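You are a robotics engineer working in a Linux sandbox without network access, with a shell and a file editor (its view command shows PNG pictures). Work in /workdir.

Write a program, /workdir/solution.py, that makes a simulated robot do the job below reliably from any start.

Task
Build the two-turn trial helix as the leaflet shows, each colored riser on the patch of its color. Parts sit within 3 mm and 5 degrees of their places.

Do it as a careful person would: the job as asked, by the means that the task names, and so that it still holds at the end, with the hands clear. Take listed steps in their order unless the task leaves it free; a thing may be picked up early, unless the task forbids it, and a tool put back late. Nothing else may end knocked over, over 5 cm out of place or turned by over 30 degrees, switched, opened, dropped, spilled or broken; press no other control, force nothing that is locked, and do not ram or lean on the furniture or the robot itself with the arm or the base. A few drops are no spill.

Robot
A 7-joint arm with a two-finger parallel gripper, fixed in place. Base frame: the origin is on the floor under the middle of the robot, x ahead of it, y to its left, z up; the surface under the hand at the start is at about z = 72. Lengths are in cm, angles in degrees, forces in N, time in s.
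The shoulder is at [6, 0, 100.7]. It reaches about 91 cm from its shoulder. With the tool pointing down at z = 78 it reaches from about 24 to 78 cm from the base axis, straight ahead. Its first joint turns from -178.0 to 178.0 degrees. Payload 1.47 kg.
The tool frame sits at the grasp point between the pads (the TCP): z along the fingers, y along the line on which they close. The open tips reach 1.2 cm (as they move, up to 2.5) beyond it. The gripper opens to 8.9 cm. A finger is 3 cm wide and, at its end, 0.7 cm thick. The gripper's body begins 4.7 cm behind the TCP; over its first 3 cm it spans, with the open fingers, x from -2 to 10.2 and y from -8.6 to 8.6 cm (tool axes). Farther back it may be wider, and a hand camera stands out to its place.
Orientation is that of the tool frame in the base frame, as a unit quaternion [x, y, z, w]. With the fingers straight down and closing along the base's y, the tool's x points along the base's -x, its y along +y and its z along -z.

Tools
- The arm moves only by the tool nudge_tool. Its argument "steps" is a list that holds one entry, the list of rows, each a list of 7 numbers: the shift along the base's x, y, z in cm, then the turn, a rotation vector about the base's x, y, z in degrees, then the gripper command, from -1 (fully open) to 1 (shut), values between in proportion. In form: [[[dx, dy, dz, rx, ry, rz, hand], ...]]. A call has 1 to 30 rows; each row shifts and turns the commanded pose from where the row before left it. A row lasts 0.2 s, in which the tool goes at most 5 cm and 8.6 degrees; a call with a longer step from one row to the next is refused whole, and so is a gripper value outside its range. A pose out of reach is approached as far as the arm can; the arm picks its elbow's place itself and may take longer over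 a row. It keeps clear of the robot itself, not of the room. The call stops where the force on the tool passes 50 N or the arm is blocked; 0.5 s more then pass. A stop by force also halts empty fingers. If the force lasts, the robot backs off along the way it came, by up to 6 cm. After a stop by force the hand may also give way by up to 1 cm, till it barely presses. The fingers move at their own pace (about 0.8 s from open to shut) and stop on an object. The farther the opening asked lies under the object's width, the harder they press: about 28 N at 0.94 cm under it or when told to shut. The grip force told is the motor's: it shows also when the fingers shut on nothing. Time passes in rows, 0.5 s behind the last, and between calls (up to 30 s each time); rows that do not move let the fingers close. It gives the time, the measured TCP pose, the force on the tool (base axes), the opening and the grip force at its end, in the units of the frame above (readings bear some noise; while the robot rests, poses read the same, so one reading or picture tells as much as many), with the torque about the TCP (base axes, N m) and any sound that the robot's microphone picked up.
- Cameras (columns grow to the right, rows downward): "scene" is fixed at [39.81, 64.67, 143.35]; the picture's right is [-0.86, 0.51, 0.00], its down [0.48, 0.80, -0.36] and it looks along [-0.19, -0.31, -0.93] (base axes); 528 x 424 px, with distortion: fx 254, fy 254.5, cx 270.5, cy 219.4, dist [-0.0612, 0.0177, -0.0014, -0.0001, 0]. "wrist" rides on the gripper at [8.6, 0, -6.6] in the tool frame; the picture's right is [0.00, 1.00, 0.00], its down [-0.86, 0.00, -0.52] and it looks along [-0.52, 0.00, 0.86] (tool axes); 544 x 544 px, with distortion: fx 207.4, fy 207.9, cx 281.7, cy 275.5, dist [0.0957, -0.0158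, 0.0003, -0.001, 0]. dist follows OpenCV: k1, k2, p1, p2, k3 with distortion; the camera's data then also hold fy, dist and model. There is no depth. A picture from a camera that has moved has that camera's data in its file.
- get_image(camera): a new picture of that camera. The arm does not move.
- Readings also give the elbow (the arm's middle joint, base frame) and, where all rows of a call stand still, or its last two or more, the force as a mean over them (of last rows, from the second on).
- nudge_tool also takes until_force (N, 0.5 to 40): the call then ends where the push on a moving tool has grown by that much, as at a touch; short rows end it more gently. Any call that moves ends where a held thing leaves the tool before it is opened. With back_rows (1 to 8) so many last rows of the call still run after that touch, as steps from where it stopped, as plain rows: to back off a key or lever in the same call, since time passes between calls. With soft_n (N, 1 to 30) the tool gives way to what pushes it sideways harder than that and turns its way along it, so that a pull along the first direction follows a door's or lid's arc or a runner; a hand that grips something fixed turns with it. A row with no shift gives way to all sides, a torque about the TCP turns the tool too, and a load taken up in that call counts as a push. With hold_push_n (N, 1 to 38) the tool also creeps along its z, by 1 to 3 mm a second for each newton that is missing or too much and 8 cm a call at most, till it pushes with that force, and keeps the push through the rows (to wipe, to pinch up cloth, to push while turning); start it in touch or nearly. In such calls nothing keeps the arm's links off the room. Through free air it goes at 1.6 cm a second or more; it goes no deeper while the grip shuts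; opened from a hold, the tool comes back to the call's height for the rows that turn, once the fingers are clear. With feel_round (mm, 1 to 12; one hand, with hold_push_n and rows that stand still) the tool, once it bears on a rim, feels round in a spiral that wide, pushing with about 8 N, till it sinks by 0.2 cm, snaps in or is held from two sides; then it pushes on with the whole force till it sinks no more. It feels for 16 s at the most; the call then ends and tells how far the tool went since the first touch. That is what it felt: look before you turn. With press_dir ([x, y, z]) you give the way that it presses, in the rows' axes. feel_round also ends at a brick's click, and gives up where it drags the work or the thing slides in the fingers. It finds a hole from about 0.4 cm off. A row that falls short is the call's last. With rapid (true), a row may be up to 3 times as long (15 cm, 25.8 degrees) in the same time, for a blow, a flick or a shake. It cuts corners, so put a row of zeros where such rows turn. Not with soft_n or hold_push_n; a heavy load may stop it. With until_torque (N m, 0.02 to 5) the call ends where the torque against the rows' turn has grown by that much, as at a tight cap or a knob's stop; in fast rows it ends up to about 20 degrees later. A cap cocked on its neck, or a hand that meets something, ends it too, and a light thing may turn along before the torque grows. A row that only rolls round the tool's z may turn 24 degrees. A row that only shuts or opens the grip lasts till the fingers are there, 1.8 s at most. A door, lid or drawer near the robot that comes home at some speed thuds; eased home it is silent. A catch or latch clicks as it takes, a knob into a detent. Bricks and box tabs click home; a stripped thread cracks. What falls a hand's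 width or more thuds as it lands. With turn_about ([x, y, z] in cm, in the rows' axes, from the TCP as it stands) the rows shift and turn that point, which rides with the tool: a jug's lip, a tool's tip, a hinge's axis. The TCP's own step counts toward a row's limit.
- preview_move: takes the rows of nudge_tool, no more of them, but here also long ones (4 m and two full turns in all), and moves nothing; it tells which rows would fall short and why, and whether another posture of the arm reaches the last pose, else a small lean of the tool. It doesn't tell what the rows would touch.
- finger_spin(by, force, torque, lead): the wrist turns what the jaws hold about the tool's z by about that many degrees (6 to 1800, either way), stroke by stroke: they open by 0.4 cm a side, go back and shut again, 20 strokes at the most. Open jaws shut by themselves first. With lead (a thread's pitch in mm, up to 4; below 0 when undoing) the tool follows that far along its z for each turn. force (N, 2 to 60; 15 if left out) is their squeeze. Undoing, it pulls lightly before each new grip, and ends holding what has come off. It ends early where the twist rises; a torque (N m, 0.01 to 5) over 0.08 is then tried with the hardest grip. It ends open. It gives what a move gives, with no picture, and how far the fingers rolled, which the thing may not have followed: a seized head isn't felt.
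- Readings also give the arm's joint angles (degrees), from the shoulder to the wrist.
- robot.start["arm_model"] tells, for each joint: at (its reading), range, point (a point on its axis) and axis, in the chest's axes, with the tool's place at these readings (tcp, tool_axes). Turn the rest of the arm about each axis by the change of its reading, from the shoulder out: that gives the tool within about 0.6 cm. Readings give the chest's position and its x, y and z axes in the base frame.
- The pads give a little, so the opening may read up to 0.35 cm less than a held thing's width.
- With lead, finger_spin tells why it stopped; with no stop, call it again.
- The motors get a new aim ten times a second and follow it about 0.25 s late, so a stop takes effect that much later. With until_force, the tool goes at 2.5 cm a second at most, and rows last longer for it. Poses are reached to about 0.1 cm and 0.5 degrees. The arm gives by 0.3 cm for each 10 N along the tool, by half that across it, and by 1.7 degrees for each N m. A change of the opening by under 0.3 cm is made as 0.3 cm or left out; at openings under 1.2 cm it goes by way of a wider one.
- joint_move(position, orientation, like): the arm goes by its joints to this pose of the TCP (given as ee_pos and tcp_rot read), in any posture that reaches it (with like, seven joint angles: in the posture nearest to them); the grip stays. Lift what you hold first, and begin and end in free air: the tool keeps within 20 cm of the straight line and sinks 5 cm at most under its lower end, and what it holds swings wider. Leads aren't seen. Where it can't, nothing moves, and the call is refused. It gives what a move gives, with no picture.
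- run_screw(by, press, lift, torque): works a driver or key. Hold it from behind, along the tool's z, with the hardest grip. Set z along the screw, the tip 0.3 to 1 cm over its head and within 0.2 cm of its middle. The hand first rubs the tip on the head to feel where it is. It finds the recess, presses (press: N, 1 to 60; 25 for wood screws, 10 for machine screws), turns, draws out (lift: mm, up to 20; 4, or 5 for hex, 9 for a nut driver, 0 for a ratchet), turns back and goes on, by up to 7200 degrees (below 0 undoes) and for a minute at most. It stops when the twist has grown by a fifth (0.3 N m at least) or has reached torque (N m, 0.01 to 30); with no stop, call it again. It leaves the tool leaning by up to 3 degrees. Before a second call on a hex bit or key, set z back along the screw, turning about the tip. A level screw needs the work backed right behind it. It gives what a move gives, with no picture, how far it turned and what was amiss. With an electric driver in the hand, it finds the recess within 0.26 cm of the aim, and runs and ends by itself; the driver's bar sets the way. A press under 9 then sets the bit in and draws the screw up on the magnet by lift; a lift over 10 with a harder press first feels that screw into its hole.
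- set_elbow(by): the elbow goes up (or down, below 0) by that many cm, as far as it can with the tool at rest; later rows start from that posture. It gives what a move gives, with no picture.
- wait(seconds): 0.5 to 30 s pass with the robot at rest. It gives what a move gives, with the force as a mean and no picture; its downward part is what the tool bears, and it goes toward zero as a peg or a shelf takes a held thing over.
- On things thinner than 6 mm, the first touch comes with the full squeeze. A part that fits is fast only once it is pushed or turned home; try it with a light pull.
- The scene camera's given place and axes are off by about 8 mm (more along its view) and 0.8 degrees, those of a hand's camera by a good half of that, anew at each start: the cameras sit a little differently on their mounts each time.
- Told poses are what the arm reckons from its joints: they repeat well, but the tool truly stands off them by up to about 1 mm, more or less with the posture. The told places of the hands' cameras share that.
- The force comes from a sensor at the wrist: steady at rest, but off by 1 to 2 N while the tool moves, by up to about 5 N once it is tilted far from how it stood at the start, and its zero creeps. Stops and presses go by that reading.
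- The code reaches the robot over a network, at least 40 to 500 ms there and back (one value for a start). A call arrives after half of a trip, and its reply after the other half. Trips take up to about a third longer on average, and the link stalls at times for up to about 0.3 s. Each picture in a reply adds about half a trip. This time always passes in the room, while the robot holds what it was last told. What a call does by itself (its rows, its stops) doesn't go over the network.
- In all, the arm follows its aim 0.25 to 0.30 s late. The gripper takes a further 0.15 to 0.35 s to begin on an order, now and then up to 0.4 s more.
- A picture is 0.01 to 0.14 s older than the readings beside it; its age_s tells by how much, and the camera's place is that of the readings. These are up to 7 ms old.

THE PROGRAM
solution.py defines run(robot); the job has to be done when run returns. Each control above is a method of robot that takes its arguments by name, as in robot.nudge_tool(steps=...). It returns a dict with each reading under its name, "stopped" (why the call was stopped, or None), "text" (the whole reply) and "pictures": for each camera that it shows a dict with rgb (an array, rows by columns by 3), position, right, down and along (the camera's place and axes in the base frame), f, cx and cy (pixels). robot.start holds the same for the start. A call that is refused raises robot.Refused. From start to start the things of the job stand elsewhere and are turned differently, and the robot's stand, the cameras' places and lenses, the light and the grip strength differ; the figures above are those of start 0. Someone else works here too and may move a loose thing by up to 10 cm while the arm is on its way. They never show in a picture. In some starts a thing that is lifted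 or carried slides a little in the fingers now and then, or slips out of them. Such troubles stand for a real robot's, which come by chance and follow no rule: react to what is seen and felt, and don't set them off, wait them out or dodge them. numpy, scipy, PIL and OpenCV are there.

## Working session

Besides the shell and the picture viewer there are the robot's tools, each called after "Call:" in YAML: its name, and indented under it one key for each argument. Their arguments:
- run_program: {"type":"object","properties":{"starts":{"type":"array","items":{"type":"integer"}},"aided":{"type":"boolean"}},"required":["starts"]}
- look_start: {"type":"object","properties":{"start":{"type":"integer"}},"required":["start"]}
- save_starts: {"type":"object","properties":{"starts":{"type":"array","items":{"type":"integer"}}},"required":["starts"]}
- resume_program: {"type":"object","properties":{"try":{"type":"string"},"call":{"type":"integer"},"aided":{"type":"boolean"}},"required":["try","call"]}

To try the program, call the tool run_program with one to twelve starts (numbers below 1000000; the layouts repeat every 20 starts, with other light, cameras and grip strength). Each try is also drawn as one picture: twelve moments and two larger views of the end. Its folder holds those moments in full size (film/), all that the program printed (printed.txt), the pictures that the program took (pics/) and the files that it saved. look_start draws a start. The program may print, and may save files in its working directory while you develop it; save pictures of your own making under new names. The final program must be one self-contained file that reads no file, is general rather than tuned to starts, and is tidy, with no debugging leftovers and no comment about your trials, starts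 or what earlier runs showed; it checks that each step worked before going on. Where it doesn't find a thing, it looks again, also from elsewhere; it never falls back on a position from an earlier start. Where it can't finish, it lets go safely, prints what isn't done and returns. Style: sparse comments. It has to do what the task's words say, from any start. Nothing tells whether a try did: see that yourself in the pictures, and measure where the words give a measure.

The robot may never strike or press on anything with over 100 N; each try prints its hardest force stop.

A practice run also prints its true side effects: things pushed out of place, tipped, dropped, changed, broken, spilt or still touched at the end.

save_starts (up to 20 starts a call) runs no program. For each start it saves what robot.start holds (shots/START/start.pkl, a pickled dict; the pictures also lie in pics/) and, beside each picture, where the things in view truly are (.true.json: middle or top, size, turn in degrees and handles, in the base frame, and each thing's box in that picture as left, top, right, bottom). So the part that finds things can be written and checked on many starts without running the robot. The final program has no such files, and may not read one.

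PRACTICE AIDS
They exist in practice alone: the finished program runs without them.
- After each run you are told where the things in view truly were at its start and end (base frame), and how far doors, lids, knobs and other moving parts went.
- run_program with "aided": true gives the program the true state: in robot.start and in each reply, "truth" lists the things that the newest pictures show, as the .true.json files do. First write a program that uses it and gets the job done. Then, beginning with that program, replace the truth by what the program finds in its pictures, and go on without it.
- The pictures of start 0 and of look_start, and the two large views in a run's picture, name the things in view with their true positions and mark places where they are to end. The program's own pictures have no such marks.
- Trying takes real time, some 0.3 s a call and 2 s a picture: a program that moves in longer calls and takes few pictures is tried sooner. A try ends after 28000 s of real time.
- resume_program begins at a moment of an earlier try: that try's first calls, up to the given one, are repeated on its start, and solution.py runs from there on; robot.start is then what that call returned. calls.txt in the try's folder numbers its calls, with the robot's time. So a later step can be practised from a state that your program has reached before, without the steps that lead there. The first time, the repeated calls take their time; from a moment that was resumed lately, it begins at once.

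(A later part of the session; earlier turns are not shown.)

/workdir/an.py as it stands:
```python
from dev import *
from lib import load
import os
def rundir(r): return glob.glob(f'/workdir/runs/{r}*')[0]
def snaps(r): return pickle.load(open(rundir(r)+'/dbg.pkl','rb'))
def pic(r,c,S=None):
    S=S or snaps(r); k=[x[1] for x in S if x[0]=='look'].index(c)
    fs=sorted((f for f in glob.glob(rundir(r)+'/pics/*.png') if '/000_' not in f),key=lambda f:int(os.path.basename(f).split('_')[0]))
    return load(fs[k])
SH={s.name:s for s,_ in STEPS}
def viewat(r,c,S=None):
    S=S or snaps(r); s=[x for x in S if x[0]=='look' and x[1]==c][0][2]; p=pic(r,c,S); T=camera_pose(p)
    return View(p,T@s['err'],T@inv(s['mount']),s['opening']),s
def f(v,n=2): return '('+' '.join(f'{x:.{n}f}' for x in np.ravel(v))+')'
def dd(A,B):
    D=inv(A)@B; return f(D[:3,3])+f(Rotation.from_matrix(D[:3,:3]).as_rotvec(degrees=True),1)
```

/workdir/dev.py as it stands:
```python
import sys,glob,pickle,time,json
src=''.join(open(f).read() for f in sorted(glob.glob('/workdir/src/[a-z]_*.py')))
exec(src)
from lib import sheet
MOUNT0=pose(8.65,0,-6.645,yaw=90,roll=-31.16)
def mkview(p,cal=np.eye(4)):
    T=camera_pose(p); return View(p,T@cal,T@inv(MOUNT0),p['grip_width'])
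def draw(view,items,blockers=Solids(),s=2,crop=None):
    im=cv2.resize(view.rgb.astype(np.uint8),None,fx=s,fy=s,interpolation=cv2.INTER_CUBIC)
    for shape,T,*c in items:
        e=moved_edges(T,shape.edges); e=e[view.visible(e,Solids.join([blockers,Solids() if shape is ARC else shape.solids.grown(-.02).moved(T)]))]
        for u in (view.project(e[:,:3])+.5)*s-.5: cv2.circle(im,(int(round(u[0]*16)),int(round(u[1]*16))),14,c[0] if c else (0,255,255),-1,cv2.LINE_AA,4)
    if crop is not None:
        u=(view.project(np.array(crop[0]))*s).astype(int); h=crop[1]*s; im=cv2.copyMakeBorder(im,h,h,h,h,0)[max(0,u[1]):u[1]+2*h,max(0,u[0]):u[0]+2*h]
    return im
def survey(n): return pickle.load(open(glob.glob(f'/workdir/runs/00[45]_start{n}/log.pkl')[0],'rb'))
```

```bash
cd /workdir && cat mk.sh && wc -l src/* dbg.py dev.py an.py && cat src/a_geometry.py
```

```text
#!/bin/sh
cd /workdir
if [ "$1" = final ]; then cat src/[a-z]_*.py > solution.py; else cat src/[a-z]_*.py dbg.py > solution.py; fi
python3 -c "import ast;exec(open('solution.py').read())" && wc -l solution.py
  369 src/a_geometry.py
  274 src/b_vision.py
  158 src/c_arm.py
   90 src/d_holds.py
  340 src/e_job.py
   64 dbg.py
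   16 dev.py
   16 an.py
 1327 total
"""Builds the two-turn trial helix.

Every part is found and followed by fitting its edges to the wrist camera's pictures, also while it is
in the fingers. Lengths are in cm, angles in degrees, poses are 4 x 4 matrices in the base frame.
"""
import functools
import itertools

import cv2
import numpy as np
from scipy.ndimage import gaussian_filter1d
from scipy.optimize import linear_sum_assignment
from scipy.spatial.transform import Rotation

TABLE_Z = 72.0
BOARD_THICKNESS = 0.9
RADIUS = 12.0
RISE = 1.1
ARCH_HEIGHT = 4.4
RISER_HEIGHTS = {"red": 1.4, "yellow": 2.5, "green": 3.6, "blue": 4.7}
LONG_PIN, SHORT_PIN = 1.4, 0.8
FULL_OPENING = 8.87

# Colours as log(red / green), log(blue / green) and the spread of each.
CHROMA = {
    "red": (1.02, -0.18, 0.22, 0.2), "yellow": (0.22, -1.3, 0.2, 0.4), "green": (-0.5, -0.5, 0.2, 0.2),
    "blue": (-0.3, 0.43, 0.2, 0.2), "orange": (0.7, -0.7, 0.2, 0.27), "wood": (0.2, -0.37, 0.13, 0.15),
    "white": (0.07, -0.1, 0.12, 0.12), "black": (0.04, -0.06, 0.14, 0.16),
    "brass": (0.23, -0.55, 0.15, 0.2),
}


# ---------------------------------------------------------------- poses and solids

def pose(x=0.0, y=0.0, z=0.0, yaw=0.0, pitch=0.0, roll=0.0):
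    T = np.eye(4)
    T[:3, :3] = Rotation.from_euler("xyz", [roll, pitch, yaw], degrees=True).as_matrix()
    T[:3, 3] = x, y, z
    return T


def twist(v):
    T = np.eye(4)
    T[:3, :3] = cv2.Rodrigues(np.radians(v[3:6]))[0]
    T[:3, 3] = v[:3]
    return T


def inv(T):
    return np.linalg.inv(T)


def carry(T, points):
    return np.asarray(points, float) @ T[:3, :3].T + T[:3, 3]


def raised(T, dz):
    return pose(z=dz) @ T


def heading(T):
    return np.degrees(np.arctan2(T[..., 1, 0], T[..., 0, 0]))


def levelled(T):
    return pose(*T[:3, 3], yaw=heading(T))


def lean(T):
    return np.degrees(np.arccos(np.clip(T[..., 2, 2], -1, 1)))


def turn_between(A, B):
    return Rotation.from_matrix(B[:3, :3] @ A[:3, :3].T).as_rotvec(degrees=True)


def gap(A, B):
    return np.linalg.norm(A[:3, 3] - B[:3, 3])


def wrap(angle):
    return (angle + 180.0) % 360.0 - 180.0


def unit(v):
    return v / np.maximum(np.linalg.norm(v, axis=-1, keepdims=True), 1e-9)


DOWN = pose(pitch=180)


class Solids:
    """A set of oriented boxes."""

    def __init__(self, frames=(), halves=()):
        self.frames = np.reshape(frames, (-1, 4, 4))
        self.halves = np.reshape(halves, (-1, 3))

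    @staticmethod
    def box(xs, ys, zs):
        low, high = np.sort([xs, ys, zs]).T
        return Solids(pose(*(low + high) / 2), (high - low) / 2)

    @staticmethod
    def join(sets):
        sets = [Solids(), *sets]
        return Solids(np.concatenate([s.frames for s in sets]), np.concatenate([s.halves for s in sets]))

    def moved(self, T):
        return Solids(T @ self.frames, self.halves)

    def grown(self, margin):
        return Solids(self.frames, self.halves + margin)

    def only(self, chosen):
        return Solids(self.frames[chosen], self.halves[chosen])

    def near(self, point, distance):
        away = np.linalg.norm(self.frames[:, :3, 3] - point, axis=1) - np.linalg.norm(self.halves, axis=1)
        return self.only(away < distance)

    def local(self, points):
        return (points[None] - self.frames[:, None, :3, 3]) @ self.frames[:, :3, :3]

    def corners(self):
        signs = np.array(list(itertools.product((-1, 1), repeat=3)))
        offsets = (self.halves[:, None] * signs) @ self.frames[:, :3, :3].transpose(0, 2, 1)
        return (self.frames[:, None, :3, 3] + offsets).reshape(-1, 3)

    def skin(self, spacing):
        points = []
        for T, half in zip(self.frames, self.halves):
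            axes = [np.linspace(-h, h, int(2 * h / spacing) + 2) for h in half]
            grid = np.stack(np.meshgrid(*axes), -1).reshape(-1, 3)
            points.append(carry(T, grid[(np.abs(grid) > half - 1e-6).any(1)]))
        return np.concatenate(points)

    def clearance(self, points):
        if not len(self.frames):
            return np.inf
        return (np.abs(self.local(points)) - self.halves[:, None]).max(2).min()

    def hide(self, eye, points):
        if not len(self.frames) or not len(points):
            return np.zeros(len(points), bool)
        middle = points.mean(0)
        line, spread = middle - eye, np.linalg.norm(points - middle, axis=1).max()
        offsets = self.frames[:, :3, 3] - eye
        aside = offsets - np.clip(offsets @ line / (line @ line), 0, 1)[:, None] * line
        boxes = self.only(np.linalg.norm(aside, axis=1) < spread + np.linalg.norm(self.halves, axis=1))
        start = boxes.local(eye[None])
        step = boxes.local(points) - start + 1e-9
        a, b = (-boxes.halves[:, None] - start) / step, (boxes.halves[:, None] - start) / step
        enter, leave = np.minimum(a, b).max(2), np.maximum(a, b).min(2)
        return ((enter < leave) & (enter < 1) & (leave > 0)).any(0)


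def tip_reach(opening):
    """How far the fingertips stand beyond the TCP."""
    return np.interp(opening, [0, 2.2, 3.6, 4.5, 5.3, 6.7, 8.87], [2.44, 2.51, 2.44, 2.35, 2.24, 1.93, 1.21])


def hand_solids(opening):
    tip, pad = tip_reach(opening), opening / 2
    sections = [(1.5, 0.72, 0, 0.7), (1.5, 1.5, 0.7, 4.0), (1.7, 2.6, 4.0, 5.2), (1.9, 4.2, 5.2, 9.0)]
    boxes = [Solids.box((-wide, wide), (side * pad, side * (pad + thick)), (tip - top, tip - foot))
             for wide, thick, foot, top in sections for side in (-1, 1)]
    return Solids.join(boxes + [Solids.box((-3.3, 3.3), (-5.0, 5.0), (-9.0, -5.2))])


CAMERA_SOLIDS = Solids.join([Solids.box((6.0, 10.6), (-2.5, 2.5), (-9.0, -4.7)),
                             Solids.box((-9.0, -3.3), (-3.0, 3.0), (-12.0, -8.0))])


# ---------------------------------------------------------------- the parts' shapes

UP = (0.0, 0.0, 1.0)
PLAIN, BRIGHT_LEFT, WOOD_LEFT = range(3)


def line(a, b, face=UP, other=None, kind=PLAIN, spacing=0.4):
    """Edge samples as rows of point, tangent, two face normals and the edge's kind."""
    a, b = np.array(a, float), np.array(b, float)
    length = np.linalg.norm(b - a)
    along = np.linspace(0.25, length - 0.25, max(2, int(length / spacing)))
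    return np.array([[*(a + unit(b - a) * s), *unit(b - a), *face, *(other or face), kind] for s in along])


def ring(centre, radius, bright_inside, count=12):
    turn = 1 if bright_inside else -1
    angles = np.arange(count) * 2 * np.pi / count
    return np.array([[*(np.array(centre) + [radius * c, radius * s, 0]), -s * turn, c * turn, 0, *UP, *UP,
                      BRIGHT_LEFT] for c, s in zip(np.cos(angles), np.sin(angles))])


def box_edges(x, y, height, spacing=0.4):
    edges = []
    for s in (-1, 1):
        for z, face in ((height, UP), (0, (0, 0, -1))):
            edges.append(line((-x, s * y, z), (x, s * y, z), face, (0, s, 0), spacing=spacing))
            edges.append(line((s * x, -y, z), (s * x, y, z), face, (s, 0, 0), spacing=spacing))
        for t in (-1, 1):
            edges.append(line((s * x, t * y, 0), (s * x, t * y, height), (s, 0, 0), (0, t, 0), spacing=spacing))
    return np.concatenate(edges)


def moved_edges(T, edges):
    turned = [edges[:, i:i + 3] @ T[:3, :3].T for i in (3, 6, 9)]
    return np.hstack([carry(T, edges[:, :3]), *turned, edges[:, 12:]])


def rectangle_print(x, y, centre=np.eye(4)):
    """What a rectangle looks like from above: 1 on it, -1 around it."""
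    def weights(points):
        outside = (np.abs(carry(inv(centre), points)[..., :2]) - (x, y)).max(-1)
        return (outside < 0) * 1.0 - ((outside > 0.15) & (outside < 1.0))
    return weights


class Shape:
    """A part's model. Its origin lies under its middle; `top` is the height of its upper face there."""

    def __init__(self, name, edges, solids, top, prints, holes=(), pin=LONG_PIN, symmetric=True):
        self.name, self.edges, self.solids, self.top, self.prints = name, edges, solids, top, prints
        self.holes, self.pin = np.array(holes, float), pin
        self.turns = [np.eye(4), pose(yaw=180)] if symmetric else [np.eye(4)]
        self.skin = solids.skin(0.7)
        self.size = np.linalg.norm(self.skin[:, :2], axis=1).max()


def pin_solids(height):
    places = [(0, -1, LONG_PIN), (0, 1, LONG_PIN), (-3, 0, SHORT_PIN), (3, 0, SHORT_PIN)]
    return [Solids.box((x - 0.3, x + 0.3), (y - 0.3, y + 0.3), (height, height + h)) for x, y, h in places]


def riser_shape(colour):
    h = RISER_HEIGHTS[colour]
    solids = Solids.join([Solids.box((-3.65, 3.65), (-2, 2), (0, h))] + pin_solids(h))
    return Shape(colour + " riser", box_edges(3.65, 2, h), solids, h, [(colour, rectangle_print(3.65, 2))],
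                 [(-3, 0, 0), (3, 0, 0)], SHORT_PIN)


def arch_shape():
    h, under, leg = ARCH_HEIGHT, ARCH_HEIGHT - 0.6, 2.35
    outer = box_edges(3.65, 2, h)
    edges = [outer[(outer[:, 2] > 0.1) | (np.abs(outer[:, 0]) > leg + 0.2)]]
    for s, t in itertools.product((-1, 1), repeat=2):
        edges.append(line((0, t * 2, under), (s * leg, t * 2, under), (0, t, 0), (0, 0, -1)))
        edges.append(line((s * leg, t * 2, 0), (s * leg, t * 2, under), (0, t, 0), (-s, 0, 0)))
        edges.append(line((s * leg, 0, 0), (s * leg, t * 2, 0), (-s, 0, 0), (0, 0, -1)))
    boxes = [Solids.box((s * leg, s * 3.65), (-2, 2), (0, h)) for s in (-1, 1)]
    solids = Solids.join(boxes + [Solids.box((-3.65, 3.65), (-2, 2), (under, h))] + pin_solids(h))
    return Shape("arch riser", np.concatenate(edges), solids, h, [("white", rectangle_print(3.65, 2))],
                 [(-3, 0, 0), (3, 0, 0)], SHORT_PIN)


def block_shape(name, colour, marks, *prints):
    x, y, h = 1.9, 0.92, 1.6
    edges = np.concatenate([box_edges(x, y, h, 0.25), ring((0, 0, h), 0.34, False), *marks(y, h)])
    return Shape(name, edges, Solids.box((-x, x), (-y, y), (0, h)), h, [(colour, rectangle_print(x, y)), *prints],
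                 [(0, 0, 0)])


def screw_heads(y, h):
    return [ring((s * 1.15, 0, h + 0.1), 0.34, True) for s in (-1, 1)]


def screw_print(points):
    x, y = np.abs(points[..., 0]), np.abs(points[..., 1])
    off = np.hypot(x - 1.15, y)
    return (off < 0.4) * 1.0 - ((off > 0.6) & (x < 1.7) & (y < 0.8))


def stripes(y, h):
    corners = [(-y, 0), (-y, h), (y, h), (y, 0)]
    faces = [(0, -1, 0), UP, (0, 1, 0)]
    edges = []
    for x, way in ((-1.46, -1), (-0.84, 1), (0.84, -1), (1.46, 1)):
        for face, a, b in zip(faces, corners, corners[1:]):
            edges.append(line(*[(x, *a), (x, *b)][::way], face, kind=BRIGHT_LEFT, spacing=0.3))
    return edges


def stripe_print(points):
    x, y = np.abs(points[..., 0]), np.abs(points[..., 1])
    return (y < 0.9) * ((np.abs(x - 1.15) < 0.32) * 1.0 - (x < 0.6))


def on_arc(radius, angle, below=0.0):
    """A point of an arc's deck; the angle counts from its middle toward its high end."""
    a = np.radians(angle)
    return np.array([radius * np.cos(a) - RADIUS, radius * np.sin(a), 1.55 + RISE * angle / 90 - below])


def arc_shape():
    hole_radius, hole_angle, end = np.hypot(RADIUS, 1), 45 - np.degrees(np.arctan2(1, RADIUS)), 44.75
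    edges = []
    for radius, way in ((10.16, 1), (11.54, -1), (12.46, 1), (13.84, -1)):
        for angle in np.linspace(-43, 43, 30):
            if abs(radius - RADIUS) > 1 or abs(abs(angle) - hole_angle) > 2.5:
                tangent = unit(on_arc(radius, angle + way) - on_arc(radius, angle - way))
                edges.append([[*on_arc(radius, angle), *tangent, *UP, *UP, WOOD_LEFT]])
    boxes = []
    for s in (-1, 1):
        edges.append(ring(on_arc(hole_radius, s * hole_angle), 0.34, False, 20))
        edges.append(line(on_arc(10, s * end), on_arc(14, s * end), spacing=0.3))
        foot = pose(*on_arc(RADIUS, s * 39.5)[:2], RISE * (s > 0), yaw=s * 39.5)
        boxes.append(Solids.box((-2, 2), (-1.1, 1.1), (0, 0.6)).moved(foot))
    for angle in np.arange(-40, 41, 10):
        deck = pose(*on_arc(RADIUS, angle), yaw=angle, roll=3.3)
        boxes.append(Solids.box((-2, 2), (-1.1, 1.1), (-0.5, 0)).moved(deck))

    def weights(points):
        across = np.abs(np.hypot(points[..., 0] + RADIUS, points[..., 1]) - RADIUS)
        inside = np.abs(np.arctan2(points[..., 1], points[..., 0] + RADIUS)) < np.radians(end)
        return inside * ((across < 0.46) * 1.0 - ((across > 0.6) & (across < 1.75)))

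    holes = [(*on_arc(hole_radius, s * hole_angle)[:2], RISE * (s > 0)) for s in (-1, 1)]
    return Shape("roadbed arc", np.concatenate(edges), Solids.join(boxes), 1.55, [("wood", weights)], holes,
                 symmetric=False)


def station(quarter, z=0.0):
    """A place on the helix in the board's frame, counted in quarter turns from the red patch."""
    return pose(yaw=90 * quarter) @ pose(RADIUS, 0, z)


def board_shape():
    def outline(x, y):
        return [line(a, b, spacing=0.6) for a, b in itertools.pairwise([(x, y, 0), (-x, y, 0), (-x, -y, 0),
                                                                         (x, -y, 0), (x, y, 0)])]

    edges = [moved_edges(station(k), side) for k in range(4) for side in outline(4.09, 2.39)]
    edges += [moved_edges(pose(yaw=45), side[::2]) for side in outline(14.44, 14.44)]
    boxes = [Solids.box((-14.5, 14.5), (-14.5, 14.5), (-BOARD_THICKNESS, 0)).moved(pose(yaw=45))]
    boxes += [Solids.box((x - 0.3, x + 0.3), (-0.3, 0.3), (0, SHORT_PIN)).moved(station(k))
              for k in range(4) for x in (-3, 3)]
    prints = [(colour, rectangle_print(4.1, 2.4, station(k))) for k, colour in enumerate(RISER_HEIGHTS)]
    return Shape("baseboard", np.concatenate(edges), Solids.join(boxes), 0.0, prints, symmetric=False)


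BOARD, ARC, ARCH = board_shape(), arc_shape(), arch_shape()
RISERS = [riser_shape(colour) for colour in RISER_HEIGHTS]
FEEDER = block_shape("feeder terminal", "black", screw_heads, ("brass", screw_print))
BUMPER = block_shape("track bumper", "orange", stripes, ("white", stripe_print))

RACK_PITCH = 6.12
RACK_SLOT = Solids.join([Solids.box((-14.2, 2.3), (-12.2, 12.2), (-2, -0.6)),
                         *[Solids.box((-5.4, 2.2), ys, (-2, top))
                           for ys, top in (((-10, -6), 0), ((-3.65, -2.95), 0.85), ((6, 10), RISE))]])


def leaflet_steps():
    """The parts in the leaflet's order, each with its place in the board's frame."""
    def level(n):
        return RISER_HEIGHTS["red"] + RISE * n

    def arcs(*numbers):
        return [(ARC, station(n + 0.5, level(n))) for n in numbers]

    def arches(*numbers):
        return [(ARCH, station(n, level(n) - ARCH_HEIGHT)) for n in numbers]

    return [*[(riser, station(n)) for n, riser in enumerate(RISERS)], *arcs(0, 1, 2),
            (FEEDER, station(0, level(0)) @ pose(y=-1)), *arches(4), *arcs(3), *arches(5, 6, 7), *arcs(4, 5, 6),
            *arches(8), *arcs(7), (BUMPER, station(8, level(8)) @ pose(y=1))]


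STEPS = leaflet_steps()
```

```bash
cd /workdir && cat src/b_vision.py
```

```text
# ---------------------------------------------------------------- seeing

def camera_pose(picture):
    T = np.eye(4)
    axes = np.array([picture["right"], picture["down"], picture["along"]], float).T
    T[:3, :3] = Rotation.from_matrix(axes).as_matrix()
    T[:3, 3] = picture["position"]
    return T


class View:
    """A picture with its camera's pose and, for the wrist camera, the hand that stands in it."""

    def __init__(self, picture, camera, tool=None, opening=FULL_OPENING):
        self.rgb = np.asarray(picture["rgb"], np.float32)
        self.camera, self.tool, self.opening = camera, tool, opening
        self.focal = np.array([picture["f"], picture.get("fy", picture["f"])])
        self.centre = np.array([picture["cx"], picture["cy"]])
        self.dist = picture.get("dist", np.zeros(5))
        self.hand = Solids() if tool is None else hand_solids(opening).moved(tool)
        self.colours = {}

    def project(self, points):
        local = (points - self.camera[:3, 3]) @ self.camera[:3, :3]
        depth = np.maximum(local[..., 2], 1e-3)
        x, y = local[..., 0] / depth, local[..., 1] / depth
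        r = x * x + y * y
        k1, k2, p1, p2, k3 = self.dist
        radial = np.where(r < 2.8, 1 + r * (k1 + r * (k2 + r * k3)), 10.0)
        bent = np.stack([x * radial + 2 * p1 * x * y + p2 * (r + 2 * x * x),
                         y * radial + p1 * (r + 2 * y * y) + 2 * p2 * x * y], -1)
        return np.clip(bent * self.focal + self.centre, -1e4, 1e4)

    def inside(self, pixels, border=5):
        return ((pixels > border) & (pixels < np.array(self.rgb.shape[1::-1]) - 1 - border)).all(-1)

    def shows(self, points, blockers):
        seen = self.inside(self.project(points))
        seen[seen] = ~Solids.join([blockers, self.hand.grown(0.1)]).hide(self.camera[:3, 3], points[seen])
        return seen

    def hand_outlines(self):
        clouds = [self.project(Solids(T, half).skin(1.0)) for T, half in zip(self.hand.frames, self.hand.halves)]
        clouds = [pixels[self.inside(pixels, -150)].astype(np.int32) for pixels in clouds]
        return [cv2.convexHull(pixels) for pixels in clouds if len(pixels)]

    def colour(self, name):
        """How much each pixel looks like that colour, from 0 to 1."""
        if name not in self.colours:
            soft = cv2.GaussianBlur(self.rgb, (0, 0), 0.7) + 10
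            a, b, spread_a, spread_b = CHROMA[name]
            like = np.exp(-0.5 * ((np.log(soft[..., 0] / soft[..., 1]) - a) / spread_a) ** 2
                          - 0.5 * ((np.log(soft[..., 2] / soft[..., 1]) - b) / spread_b) ** 2)
            light = soft.mean(2) / np.percentile(soft[::4, ::4].mean(2), 85)
            if name in ("white", "wood"):
                like *= np.minimum(light, 1.3) ** 2
            if name == "black":
                like *= np.clip((0.62 - light) / 0.2, 0, 1)
            for outline in self.hand_outlines:
                cv2.fillConvexPoly(like, outline, float("nan"))
            self.colours[name] = like
        return self.colours[name]

    def visible(self, edges, blockers):
        to_eye = unit(self.camera[:3, 3] - edges[:, :3])
        facing = np.stack([(edges[:, 6:9] * to_eye).sum(1), (edges[:, 9:12] * to_eye).sum(1)])
        grazing = ((facing > 0) & (facing < 0.1)).any(0)
        seen = (facing.max(0) > 0.15) & ~grazing & (np.abs((edges[:, 3:6] * to_eye).sum(1)) < 0.96)
        seen[seen] = self.shows(edges[seen, :3] + 0.12 * to_eye[seen], blockers)
        return seen

    def profile(self, edges, reach):
        """Looks across each edge sample in half pixels: its pixel, its normal and the contrast on the way."""
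        pixels = self.project(edges[:, :3])
        along = unit(self.project(edges[:, :3] + 0.01 * edges[:, 3:6]) - pixels)
        normal = np.c_[along[:, 1], -along[:, 0]]
        steps = np.arange(-reach - 1, reach + 1.01, 0.5)
        colours = 0
        for side in (-1, 0, 1):
            at = ((pixels + side * along)[:, None] + steps[:, None] * normal[:, None]).astype(np.float32)
            colours = colours + cv2.remap(self.rgb, at, None, cv2.INTER_CUBIC, borderMode=cv2.BORDER_REPLICATE) / 3
        change = colours[:, 2:] - colours[:, :-2]
        signed = np.where((edges[:, 12:] == WOOD_LEFT) & (reach > 3), change[..., 0] - change[..., 2], change.mean(2))
        slope = np.where(edges[:, 12:] == PLAIN, np.sqrt((change ** 2).mean(2)), np.maximum(signed, 0))
        return pixels, normal, slope, colours[:, 2:-2].mean(2) + 40

    def match(self, edges, reach):
        """The picture's edge nearest to each edge sample: pixel, normal, offset and contrast."""
        pixels, normal, slope, light = self.profile(edges, reach)
        steps = np.arange(-reach, reach + 0.01, 0.5)
        before, here, after = slope[:, :-2], slope[:, 1:-1], slope[:, 2:]
        contrast = here / light * ((here >= before) & (here > after))
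        appeal = contrast / (contrast + 0.05) * np.exp(-0.7 * (steps / reach) ** 2)
        best = np.arange(len(edges)), appeal.argmax(1)
        bend = np.minimum(before[best] - 2 * here[best] + after[best], -1e-6)
        offset = steps[best[1]] + 0.25 * np.clip((before[best] - after[best]) / bend, -1, 1)
        return pixels + offset[:, None] * normal, normal, offset, contrast[best]


def sharp(contrast):
    return np.clip((contrast - 0.012) / 0.04, 0, 1)


def scan(profiles, slopes, spread):
    """Tries many small moves at once and gives the one that puts most edge samples on edges."""
    contrast = np.concatenate([slope[:, 1:-1] / light for _, _, slope, light in profiles]).astype(np.float32)
    rows = np.random.default_rng(0).permutation(len(contrast))[:260]
    appeal, slopes = (contrast / (contrast + 0.06))[rows], slopes[rows]
    rng, moves, last = np.random.default_rng(0), np.zeros((1, len(spread))), appeal.shape[1] - 1
    for scatter, blur in ((1.1, 3.5), (0.4, 2.5), (0.18, 1.8), (0.08, 1.2)):
        moves = np.vstack([moves, moves[np.arange(1200) % len(moves)] + rng.normal(size=(1200, len(spread))) * spread * scatter])
        columns = np.clip(2 * moves @ slopes.T + last / 2 + 0.5, 0, last).astype(int)
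        worth = gaussian_filter1d(appeal, blur)[np.arange(len(rows)), columns].mean(1)
        moves = moves[np.argsort(0.002 * ((moves / spread) ** 2).sum(1) - worth)[:40]]
    return moves[0]


def fit(edges, views, place, spread, blockers, span, reaches=()):
    """Finds the x for which the edges, posed by place(x, view), lie on the pictures' edges.

    It searches `span` pixels wide. Gives x, the share of the visible edge samples that the pictures
    bear out, and their number.
    """
    spread = np.array(spread, float)
    x = np.zeros(len(spread))

    def sighted():
        chosen = [(v, edges[v.visible(moved_edges(place(x, v), edges), blockers(place(x, v), v))]) for v in views]
        return [(v, e) for v, e in chosen if len(e)]

    def across(method, reach):
        return [method(v, moved_edges(place(x, v), e), reach) for v, e in seen]

    def linearised(marks):
        def residuals(at):
            return np.concatenate([((v.project(carry(place(at, v), e[:, :3])) - m[0]) * m[1]).sum(1)
                                   for (v, e), m in zip(seen, marks)])

        start = residuals(x)
        return start, np.stack([(residuals(x + step) - start) / 0.01 for step in np.eye(len(x)) * 0.01], 1)

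    seen = sighted()
    if seen and span:
        profiles = across(View.profile, span)
        x = scan(profiles, linearised(profiles)[1], spread)
        seen = sighted()
    if not seen:
        return x, 0.0, 0
    for reach in (*reaches, 4, 3, 2, 1.5):
        matches = across(View.match, reach)
        start, slopes = linearised(matches)
        trust, step = sharp(np.concatenate([m[3] for m in matches])), np.zeros(len(x))
        for scale in (0.6, 0.35, 0.2, 0.2):
            weights = trust / (1 + ((start + slopes @ step) / (scale * reach)) ** 2) ** 2
            step = -np.linalg.solve((slopes.T * weights) @ slopes + np.diag(spread ** -2),
                                    (slopes.T * weights) @ start + x / spread ** 2)
        x = x + step
    support = np.concatenate([sharp(m[3]) * np.exp(-(m[2] / 0.7) ** 2) for m in across(View.match, 2)])
    return x, support.mean(), len(support)


class Sighting:
    def __init__(self, at, score, count):
        self.at, self.score, self.count = at, score, count


def track(shape, guess, views, others, spread, span=0, pivot=None):
    """Fits a part near the guess; the spread counts along and about the pivot's axes."""
    pivot = guess if pivot is None else pivot
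    rest = inv(pivot) @ guess

    def place(x, view=None):
        return pivot @ twist(x) @ rest

    def blockers(T, view):
        return Solids.join([others, shape.solids.grown(-0.03).moved(T)])

    x, score, count = fit(shape.edges, views, place, spread, blockers, span)
    return Sighting(place(x), score, count)


def propose(shape, views, frame, extent):
    """Likely upright poses of a part that stands at the frame's height, from its colours seen from above."""
    cell = 0.7 if shape is BOARD else 0.3
    xs, ys = (np.arange(-half - shape.size, half + shape.size, cell) for half in extent)
    plane = carry(raised(frame, shape.top), np.stack([*np.meshgrid(xs, ys), np.zeros((len(ys), len(xs)))], -1))
    sums = np.zeros((len(shape.prints), *plane.shape[:2]), np.float32)
    total = np.full(plane.shape[:2], 0.01, np.float32)
    for view in views:
        pixels = view.project(plane).astype(np.float32)
        steep = unit(view.camera[:3, 3] - plane)[..., 2] ** 4
        likes = np.array([cv2.remap(view.colour(name), pixels, None, cv2.INTER_LINEAR, borderValue=float("nan"))
                          for name, _ in shape.prints])
        weight = steep * np.isfinite(likes[0])
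        sums += np.nan_to_num(likes) * weight
        total += weight
    half = int((shape.size + 0.9) / cell)
    ticks = np.arange(-half, half + 1) * cell
    patch = np.stack([*np.meshgrid(ticks, ticks), np.zeros((len(ticks), len(ticks)))], -1)
    best, best_yaw = np.full(total.shape, -np.inf), np.zeros(total.shape)
    for yaw in np.arange(0, 360 / len(shape.turns), 4 if shape.size > 5 else 10):
        response = 0
        for like, (_, weights) in zip(sums / total, shape.prints):
            w = weights(carry(pose(yaw=-yaw), patch))
            kernel = (w > 0) / (w > 0).sum() - (w < 0) / (w < 0).sum()
            response = response + cv2.filter2D(like, -1, kernel.astype(np.float32)) / len(shape.prints)
        best_yaw[response > best] = yaw
        best = np.maximum(best, response)
    best[(np.abs(ys)[:, None] > extent[1]) | (np.abs(xs) > extent[0])] = -np.inf
    while best.max() > 0.1:
        row, column = np.unravel_index(best.argmax(), best.shape)
        yield frame @ pose(xs[column], ys[row], yaw=best_yaw[row, column])
        best[np.hypot(xs - xs[column], (ys - ys[row])[:, None]) < min(shape.size, 3.0)] = -np.inf


def best_views(views, point, count):
    around = point + np.array([(0, 0, 0), (2, 0, 0), (-2, 0, 0), (0, 2, 0), (0, -2, 0)])

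    def worth(view):
        line = view.camera[:3, 3] - point
        return view.shows(around, Solids()).mean() ** 2 * line[2] / (line @ line)

    return [view for view in sorted(views, key=worth, reverse=True)[:count] if worth(view) > 0]


def slide_to_holes(at, views, others, span):
    """An arc fits its own circle anywhere; its two holes tell where on the circle it lies."""
    rings = np.concatenate([ring((x, y, z + ARC.top - RISE / 2), 0.34, False) for x, y, z in ARC.holes])
    slides = [at @ pose(*on_arc(RADIUS, a, ARC.top), yaw=a) for a in np.arange(-span, span + 0.1, 0.4)]
    edges = np.concatenate([moved_edges(T, rings) for T in slides])
    support = 0
    for view in views:
        _, _, offset, contrast = view.match(edges, 3)
        seen = view.shows(edges[:, :3], others)
        support = support + seen * np.minimum(contrast, 0.15) * np.exp(-(offset / 1.8) ** 2)
    return slides[np.reshape(support, (len(slides), -1)).sum(1).argmax()]


def settle(shape, guess, views, others):
    """The best fit near a rough guess."""
    def best(*sightings):
        return max(sightings, key=lambda s: s.score)

    middle = pose(z=shape.top)
    spread = (0.5, 0.5, 0.3, 1.5, 2, 3) if shape is ARC else (0.5, 0.5, 0.3, 4, 4, 6)
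    found = track(shape, guess, views, others, spread, 24, guess @ middle)
    if shape is ARC:
        slid = slide_to_holes(found.at, views, others, 36)
        return best(found, track(shape, slid, views, others, np.multiply(spread, 0.5), 10))
    for yaw, roll in itertools.product((0, -25, 25), (0, -18, 18)):
        if found.score < 0.7 and (yaw or roll):
            start = guess @ middle @ pose(yaw=yaw, roll=roll)
            found = best(found, track(shape, start @ inv(middle), views, others, spread, 24, start))
    return best(found, track(shape, found.at, views, others, spread, 10, found.at @ middle))


def track_in_hand(shape, guess, view):
    """Fits a held part, which can slide between the pads and turn about their common axis."""
    spread = (0.4, 0.1, 0.3, 1.0, 4, 2 if shape is ARC else 1.0)

    def attempt(start):
        return track(shape, start, [view], Solids(), spread, 30, view.tool)

    found = attempt(guess)
    if shape is ARC:
        found = max(found, attempt(slide_to_holes(found.at, [view], Solids(), 12)), key=lambda s: s.score)
    for x, z, pitch in itertools.product((0, -0.9, 0.9), (0, 0.6), (0, -12, 12)):
        if found.score < 0.7:
            start = view.tool @ pose(x, 0, z, pitch=pitch) @ inv(view.tool) @ guess
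            found = max(found, attempt(start), key=lambda s: s.score)
    return found
```

```bash
cd /workdir && cat src/c_arm.py src/d_holds.py
```

```text
# ---------------------------------------------------------------- the arm

SHOULDER = np.array([6.0, 0.0, 100.7])
LONGEST_STRETCH, LEAST_DISTANCE = 63.6, 21.0
CAMERA_MOUNT = pose(8.65, 0, -6.645, yaw=90, roll=-31.15)


class Setback(Exception):
    """A step didn't go as meant and has to be tried again."""


def to_wrist(tool):
    return tool[..., :3, 3] - 24.7 * tool[..., :3, 2] - SHOULDER


def stretch(tool):
    """The distance from the shoulder to the wrist joint that a tool pose needs."""
    line, axis = to_wrist(tool), tool[..., :3, 2]
    return np.hypot(np.linalg.norm(np.cross(line, axis), axis=-1) - 7.6, (line * axis).sum(-1))


def azimuth(tool):
    line = to_wrist(tool)
    return np.degrees(np.arctan2(line[..., 1], line[..., 0]))


def wrist_roll(tool):
    return wrap(azimuth(tool) - heading(tool @ DOWN) - 180)


def distance_out(tool):
    return np.linalg.norm(to_wrist(tool)[..., :2], axis=-1)


def within_reach(tool, least=LEAST_DISTANCE):
    outward = unit(to_wrist(tool) * (1, 1, 0))
    tool = pose(*outward * max(0.0, least - distance_out(tool))) @ tool
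    while stretch(tool) > LONGEST_STRETCH + 0.3 and distance_out(tool) > least:
        tool = pose(*-0.2 * outward) @ tool
    return tool


def close(A, B, distance, angle):
    return gap(A, B) < distance and np.linalg.norm(turn_between(A, B)) < angle


def blend(A, B, share):
    T = twist([0, 0, 0, *turn_between(A, B) * share]) @ A
    T[:3, 3] = A[:3, 3] + share * (B[:3, 3] - A[:3, 3])
    return T


def eased(distance, angle):
    """The shares of a move that its rows reach, with a soft start and end."""
    shares = np.linspace(0, 1, int(max(distance / 3.0, angle / 5.5)) + 3)[1:]
    return shares * shares * (3 - 2 * shares)


def straight(A, B):
    return [blend(A, B, s) for s in eased(gap(A, B), np.linalg.norm(turn_between(A, B)))]


class Arm:
    """Moves the tool. `at` is its pose as the last picture told it, with the moves since then added."""

    def __init__(self, robot):
        self.robot, self.asked = robot, FULL_OPENING
        self.bias, self.mount_error = np.eye(4), np.eye(4)
        self.note(robot.start)
        mount = inv(self.at) @ camera_pose(robot.start["pictures"]["wrist"])
        self.mount = CAMERA_MOUNT if close(mount, CAMERA_MOUNT, 0.25, 0.6) else mount

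    def note(self, reply):
        self.reading = pose(*reply["ee_pos"])
        self.reading[:3, :3] = Rotation.from_quat(reply["tcp_rot"]).as_matrix()
        self.at = self.bias @ self.reading
        self.opening, self.roll, self.elbow = reply["grip_width"], reply["joint angles"][6], reply["elbow"]

    def view_of(self, picture):
        told = camera_pose(picture)
        self.at = told @ inv(self.mount)
        self.bias = pose(*(self.at - self.reading)[:3, 3])
        return View(picture, told @ self.mount_error, self.at, self.opening)

    def look(self):
        return self.view_of(self.robot.get_image(camera="wrist")["pictures"]["wrist"])

    def follow(self, poses, **options):
        """Runs through the poses with the present grip; False if the robot stopped or fell short."""
        hand, rows = float(np.clip(1 - 2 * self.asked / FULL_OPENING, -1, 1)), []
        for A, B in itertools.pairwise([self.at, *poses]):
            turn = turn_between(A, B)
            pieces = int(max(gap(A, B) / 4.9, np.linalg.norm(turn) / 8.5)) + 1
            rows += [[*map(float, np.r_[B[:3, 3] - A[:3, 3], turn] / pieces), hand]] * pieces
        for first in range(0, len(rows), 30):
            reply = self.robot.nudge_tool(steps=[rows[first:first + 30]], **options)
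            self.note(reply)
            if reply["stopped"] or "out of reach" in reply["text"]:
                return False
        if close(self.at, poses[-1], 0.4, 1.5):
            self.at = poses[-1]
        return True

    def glide(self, poses):
        if not self.follow(poses) and not close(self.at, poses[-1], 0.4, 1.5):
            raise Setback("the arm did not get to its aim")

    def move(self, target):
        self.glide(straight(self.at, target))

    def lift_elbow(self):
        """The elbow drifts sideways as the tool travels, which takes the joints toward their ends."""
        if abs(np.cross(unit(to_wrist(self.at) * (1, 1, 0)), self.elbow - SHOULDER)[2]) > 7:
            self.note(self.robot.set_elbow(by=30))

    def feel(self, target, step, force):
        """Goes toward the target in short rows; False if it met something first."""
        count = int(gap(self.at, target) / step) + 1
        return self.follow([blend(self.at, target, (i + 1) / count) for i in range(count)], until_force=force)

    def grip(self, opening):
        self.asked = opening
        self.follow([self.at] * 2)

    def swing(self, target):
        """Poses from here to the target that turn the wrist the way its range allows."""
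        now = self.roll + wrap(wrist_roll(self.at) - self.roll)
        rolls = [r for r in wrist_roll(target) + np.array([-360, 0, 360]) if abs(r) < 184]
        turn = wrap(azimuth(target) - azimuth(self.at)) + now - min(rolls, key=lambda r: abs(r - now))
        unturned = twist([0, 0, 0, 0, 0, -turn]) @ target
        unturned[:3, 3] = target[:3, 3]
        tilt = np.linalg.norm(turn_between(self.at, unturned))
        poses = []
        for share in eased(gap(self.at, target), np.hypot(turn, tilt)):
            T = blend(self.at, unturned, share)
            T[:3, :3] = pose(yaw=turn * share)[:3, :3] @ T[:3, :3]
            poses.append(T)
        return poses

    def travel(self, target, obstacles, load=Solids()):
        """Goes to the target over everything on the way; the load is given in the tool's frame."""
        self.lift_elbow()
        body = Solids.join([hand_solids(self.opening), CAMERA_SOLIDS, load]).corners()
        poses = [self.at, *self.swing(target)]
        height = max(self.at[2, 3], target[2, 3])
        for T in poses:
            points = carry(T, body)
            for frame, half in zip(obstacles.frames, np.abs(obstacles.frames[:, :3, :3]) @ obstacles.halves[..., None]):
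                over = (np.abs(points[:, :2] - frame[:2, 3]) < half[:2, 0] + 3.5).all(1)
                if over.any():
                    height = max(height, T[2, 3] + frame[2, 3] + half[2, 0] + 1.5 - points[over, 2].min())
        least = min(30.0, distance_out(self.at), distance_out(target))
        cruise = [within_reach(raised(T, height - T[2, 3]), least) for T in poses]
        rise = straight(self.at, cruise[0]) if gap(self.at, cruise[0]) > 0.01 else []
        sink = straight(cruise[-1], target) if gap(cruise[-1], target) > 0.01 else []
        self.glide(rise + cruise[1:] + sink)


# ---------------------------------------------------------------- ways to hold a part

PLAYS = [(0, 1.1), (0.2, 0.56)]


class Hold:
    """A pose of the tool in a part's frame, with the width between the pads."""

    def __init__(self, cost, tool, width):
        self.cost, self.tool, self.width = cost, tool, width


@functools.cache
def holds(shape):
    """Holds at several spots, depths and slants; the plainer ones cost less."""
    slants = [0]
    if shape is ARC:
        spots = [(abs(a) / 10, pose(*on_arc(RADIUS - 0.05, a), yaw=a + 90), 4.1) for a in range(-30, 31, 5)]
        depths, slants = [(0, 1.2), (0.4, 0.9), (1.8, 0.6)], [0, -7, 7, -14, 14]
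    elif shape in (FEEDER, BUMPER):
        spots = [(abs(y), pose(0, y, shape.top, 90), 3.8) for y in (0, -0.6, 0.6, -0.95, 0.95, -1.25, 1.25)]
        spots += [(abs(x) / 2, pose(x, 0, shape.top), 1.85) for x in (0, -1, 1, -2, 2)]
        depths = [(0, 1.05), (0.4, 0.8), (1.5, 0.55)]
    else:
        spots = [(abs(x) / 2, pose(x, 0, shape.top), 4.0) for x in (0, -1.2, 1.2, -2.4, 2.4)]
        spots += [(2.5, pose(0, 0, shape.top, 90), 7.3)]
        depths = [(0, 1.8), (0.3, 1.3), (0.6, 0.9)]
    found = []
    for flip, slant, tilt in itertools.product((0, 180), slants, range(-32, 33, 8)):
        turned = pose(z=-0.25, yaw=flip) @ DOWN @ pose(roll=slant) @ pose(pitch=tilt)
        awkward = abs(tilt) / 20 + (tilt / 24) ** 2 + abs(slant) / 5
        for (cost, spot, width), (shallow, depth) in itertools.product(spots, depths):
            beyond = depth - 0.25 + width / 2 * np.sin(np.radians(abs(slant)))
            found.append(Hold(cost + shallow + awkward, spot @ turned @ pose(z=beyond - tip_reach(width)), width))
    return found, np.array([hold.cost for hold in found]), np.array([hold.tool for hold in found])


@functools.cache
def hand_points(width, play):
    hand = hand_solids(width + play).moved(pose(z=tip_reach(width) - tip_reach(width + play)))
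    tips = np.arange(len(hand.frames)) < 4
    return hand.only(tips).skin(0.55), Solids.join([hand.only(~tips), CAMERA_SOLIDS]).skin(1.1)


def strain(tools):
    """The cost of tool poses for the arm, infinite out of reach."""
    reach, roll = np.maximum(stretch(tools), stretch(raised(tools, 4))), np.abs(wrist_roll(tools))
    cost = np.maximum(0, reach - 62) * 0.7 + np.maximum(0, roll - 150) * 0.08 + roll * 0.001
    cost += np.maximum(0, LEAST_DISTANCE + 5 - distance_out(tools)) * 0.2
    return np.where((reach > LONGEST_STRETCH) | (distance_out(tools) < LEAST_DISTANCE), np.inf, cost)


def crowding(tool, width, obstacles):
    """The cost of the room that the opened hand has there, infinite with none, and the opening for it."""
    obstacles, choices = obstacles.near(tool[:3, 3], 13), []
    for cost, play in PLAYS:
        tips, body = (carry(tool, points) for points in hand_points(width, play))
        room = obstacles.near(tips.mean(0), 6).clearance(tips)
        if room > 0.08:
            room = min(room, obstacles.clearance(body) - 0.1)
        choices.append((np.inf if room <= 0.08 else cost + 30 * max(0.0, 0.45 - room) ** 2, width + play))
        if room > 0.4:
            break
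    return min(choices)


def hold_costs(shape, at, goal):
    """What each hold costs where the part is and at its goal, for each turn of the part there."""
    _, costs, tools = holds(shape)
    costs = costs + strain(at @ tools) + np.maximum(0, lean(at @ tools @ DOWN) - 10) / 30
    return np.array([costs + strain(goal @ turn @ tools) for turn in shape.turns])


def choose_hold(shape, at, goal, obstacles):
    """The best hold for taking a part to a goal, as cost, hold and the part's turn there, or None."""
    best = None
    around_part = Solids.join([obstacles, shape.solids.moved(at)])
    costs = hold_costs(shape, at, goal)
    for t, h in zip(*np.unravel_index(np.argsort(costs, axis=None), costs.shape)):
        cost, hold, turn = costs[t, h], holds(shape)[0][h], shape.turns[t]
        if cost >= (best[0] if best else np.inf):
            break
        cost += crowding(at @ hold.tool, hold.width, around_part)[0]
        if cost < np.inf:
            cost += crowding(goal @ turn @ hold.tool, hold.width, obstacles)[0]
        if cost < (best[0] if best else np.inf):
            best = cost, hold, turn
    return best
```

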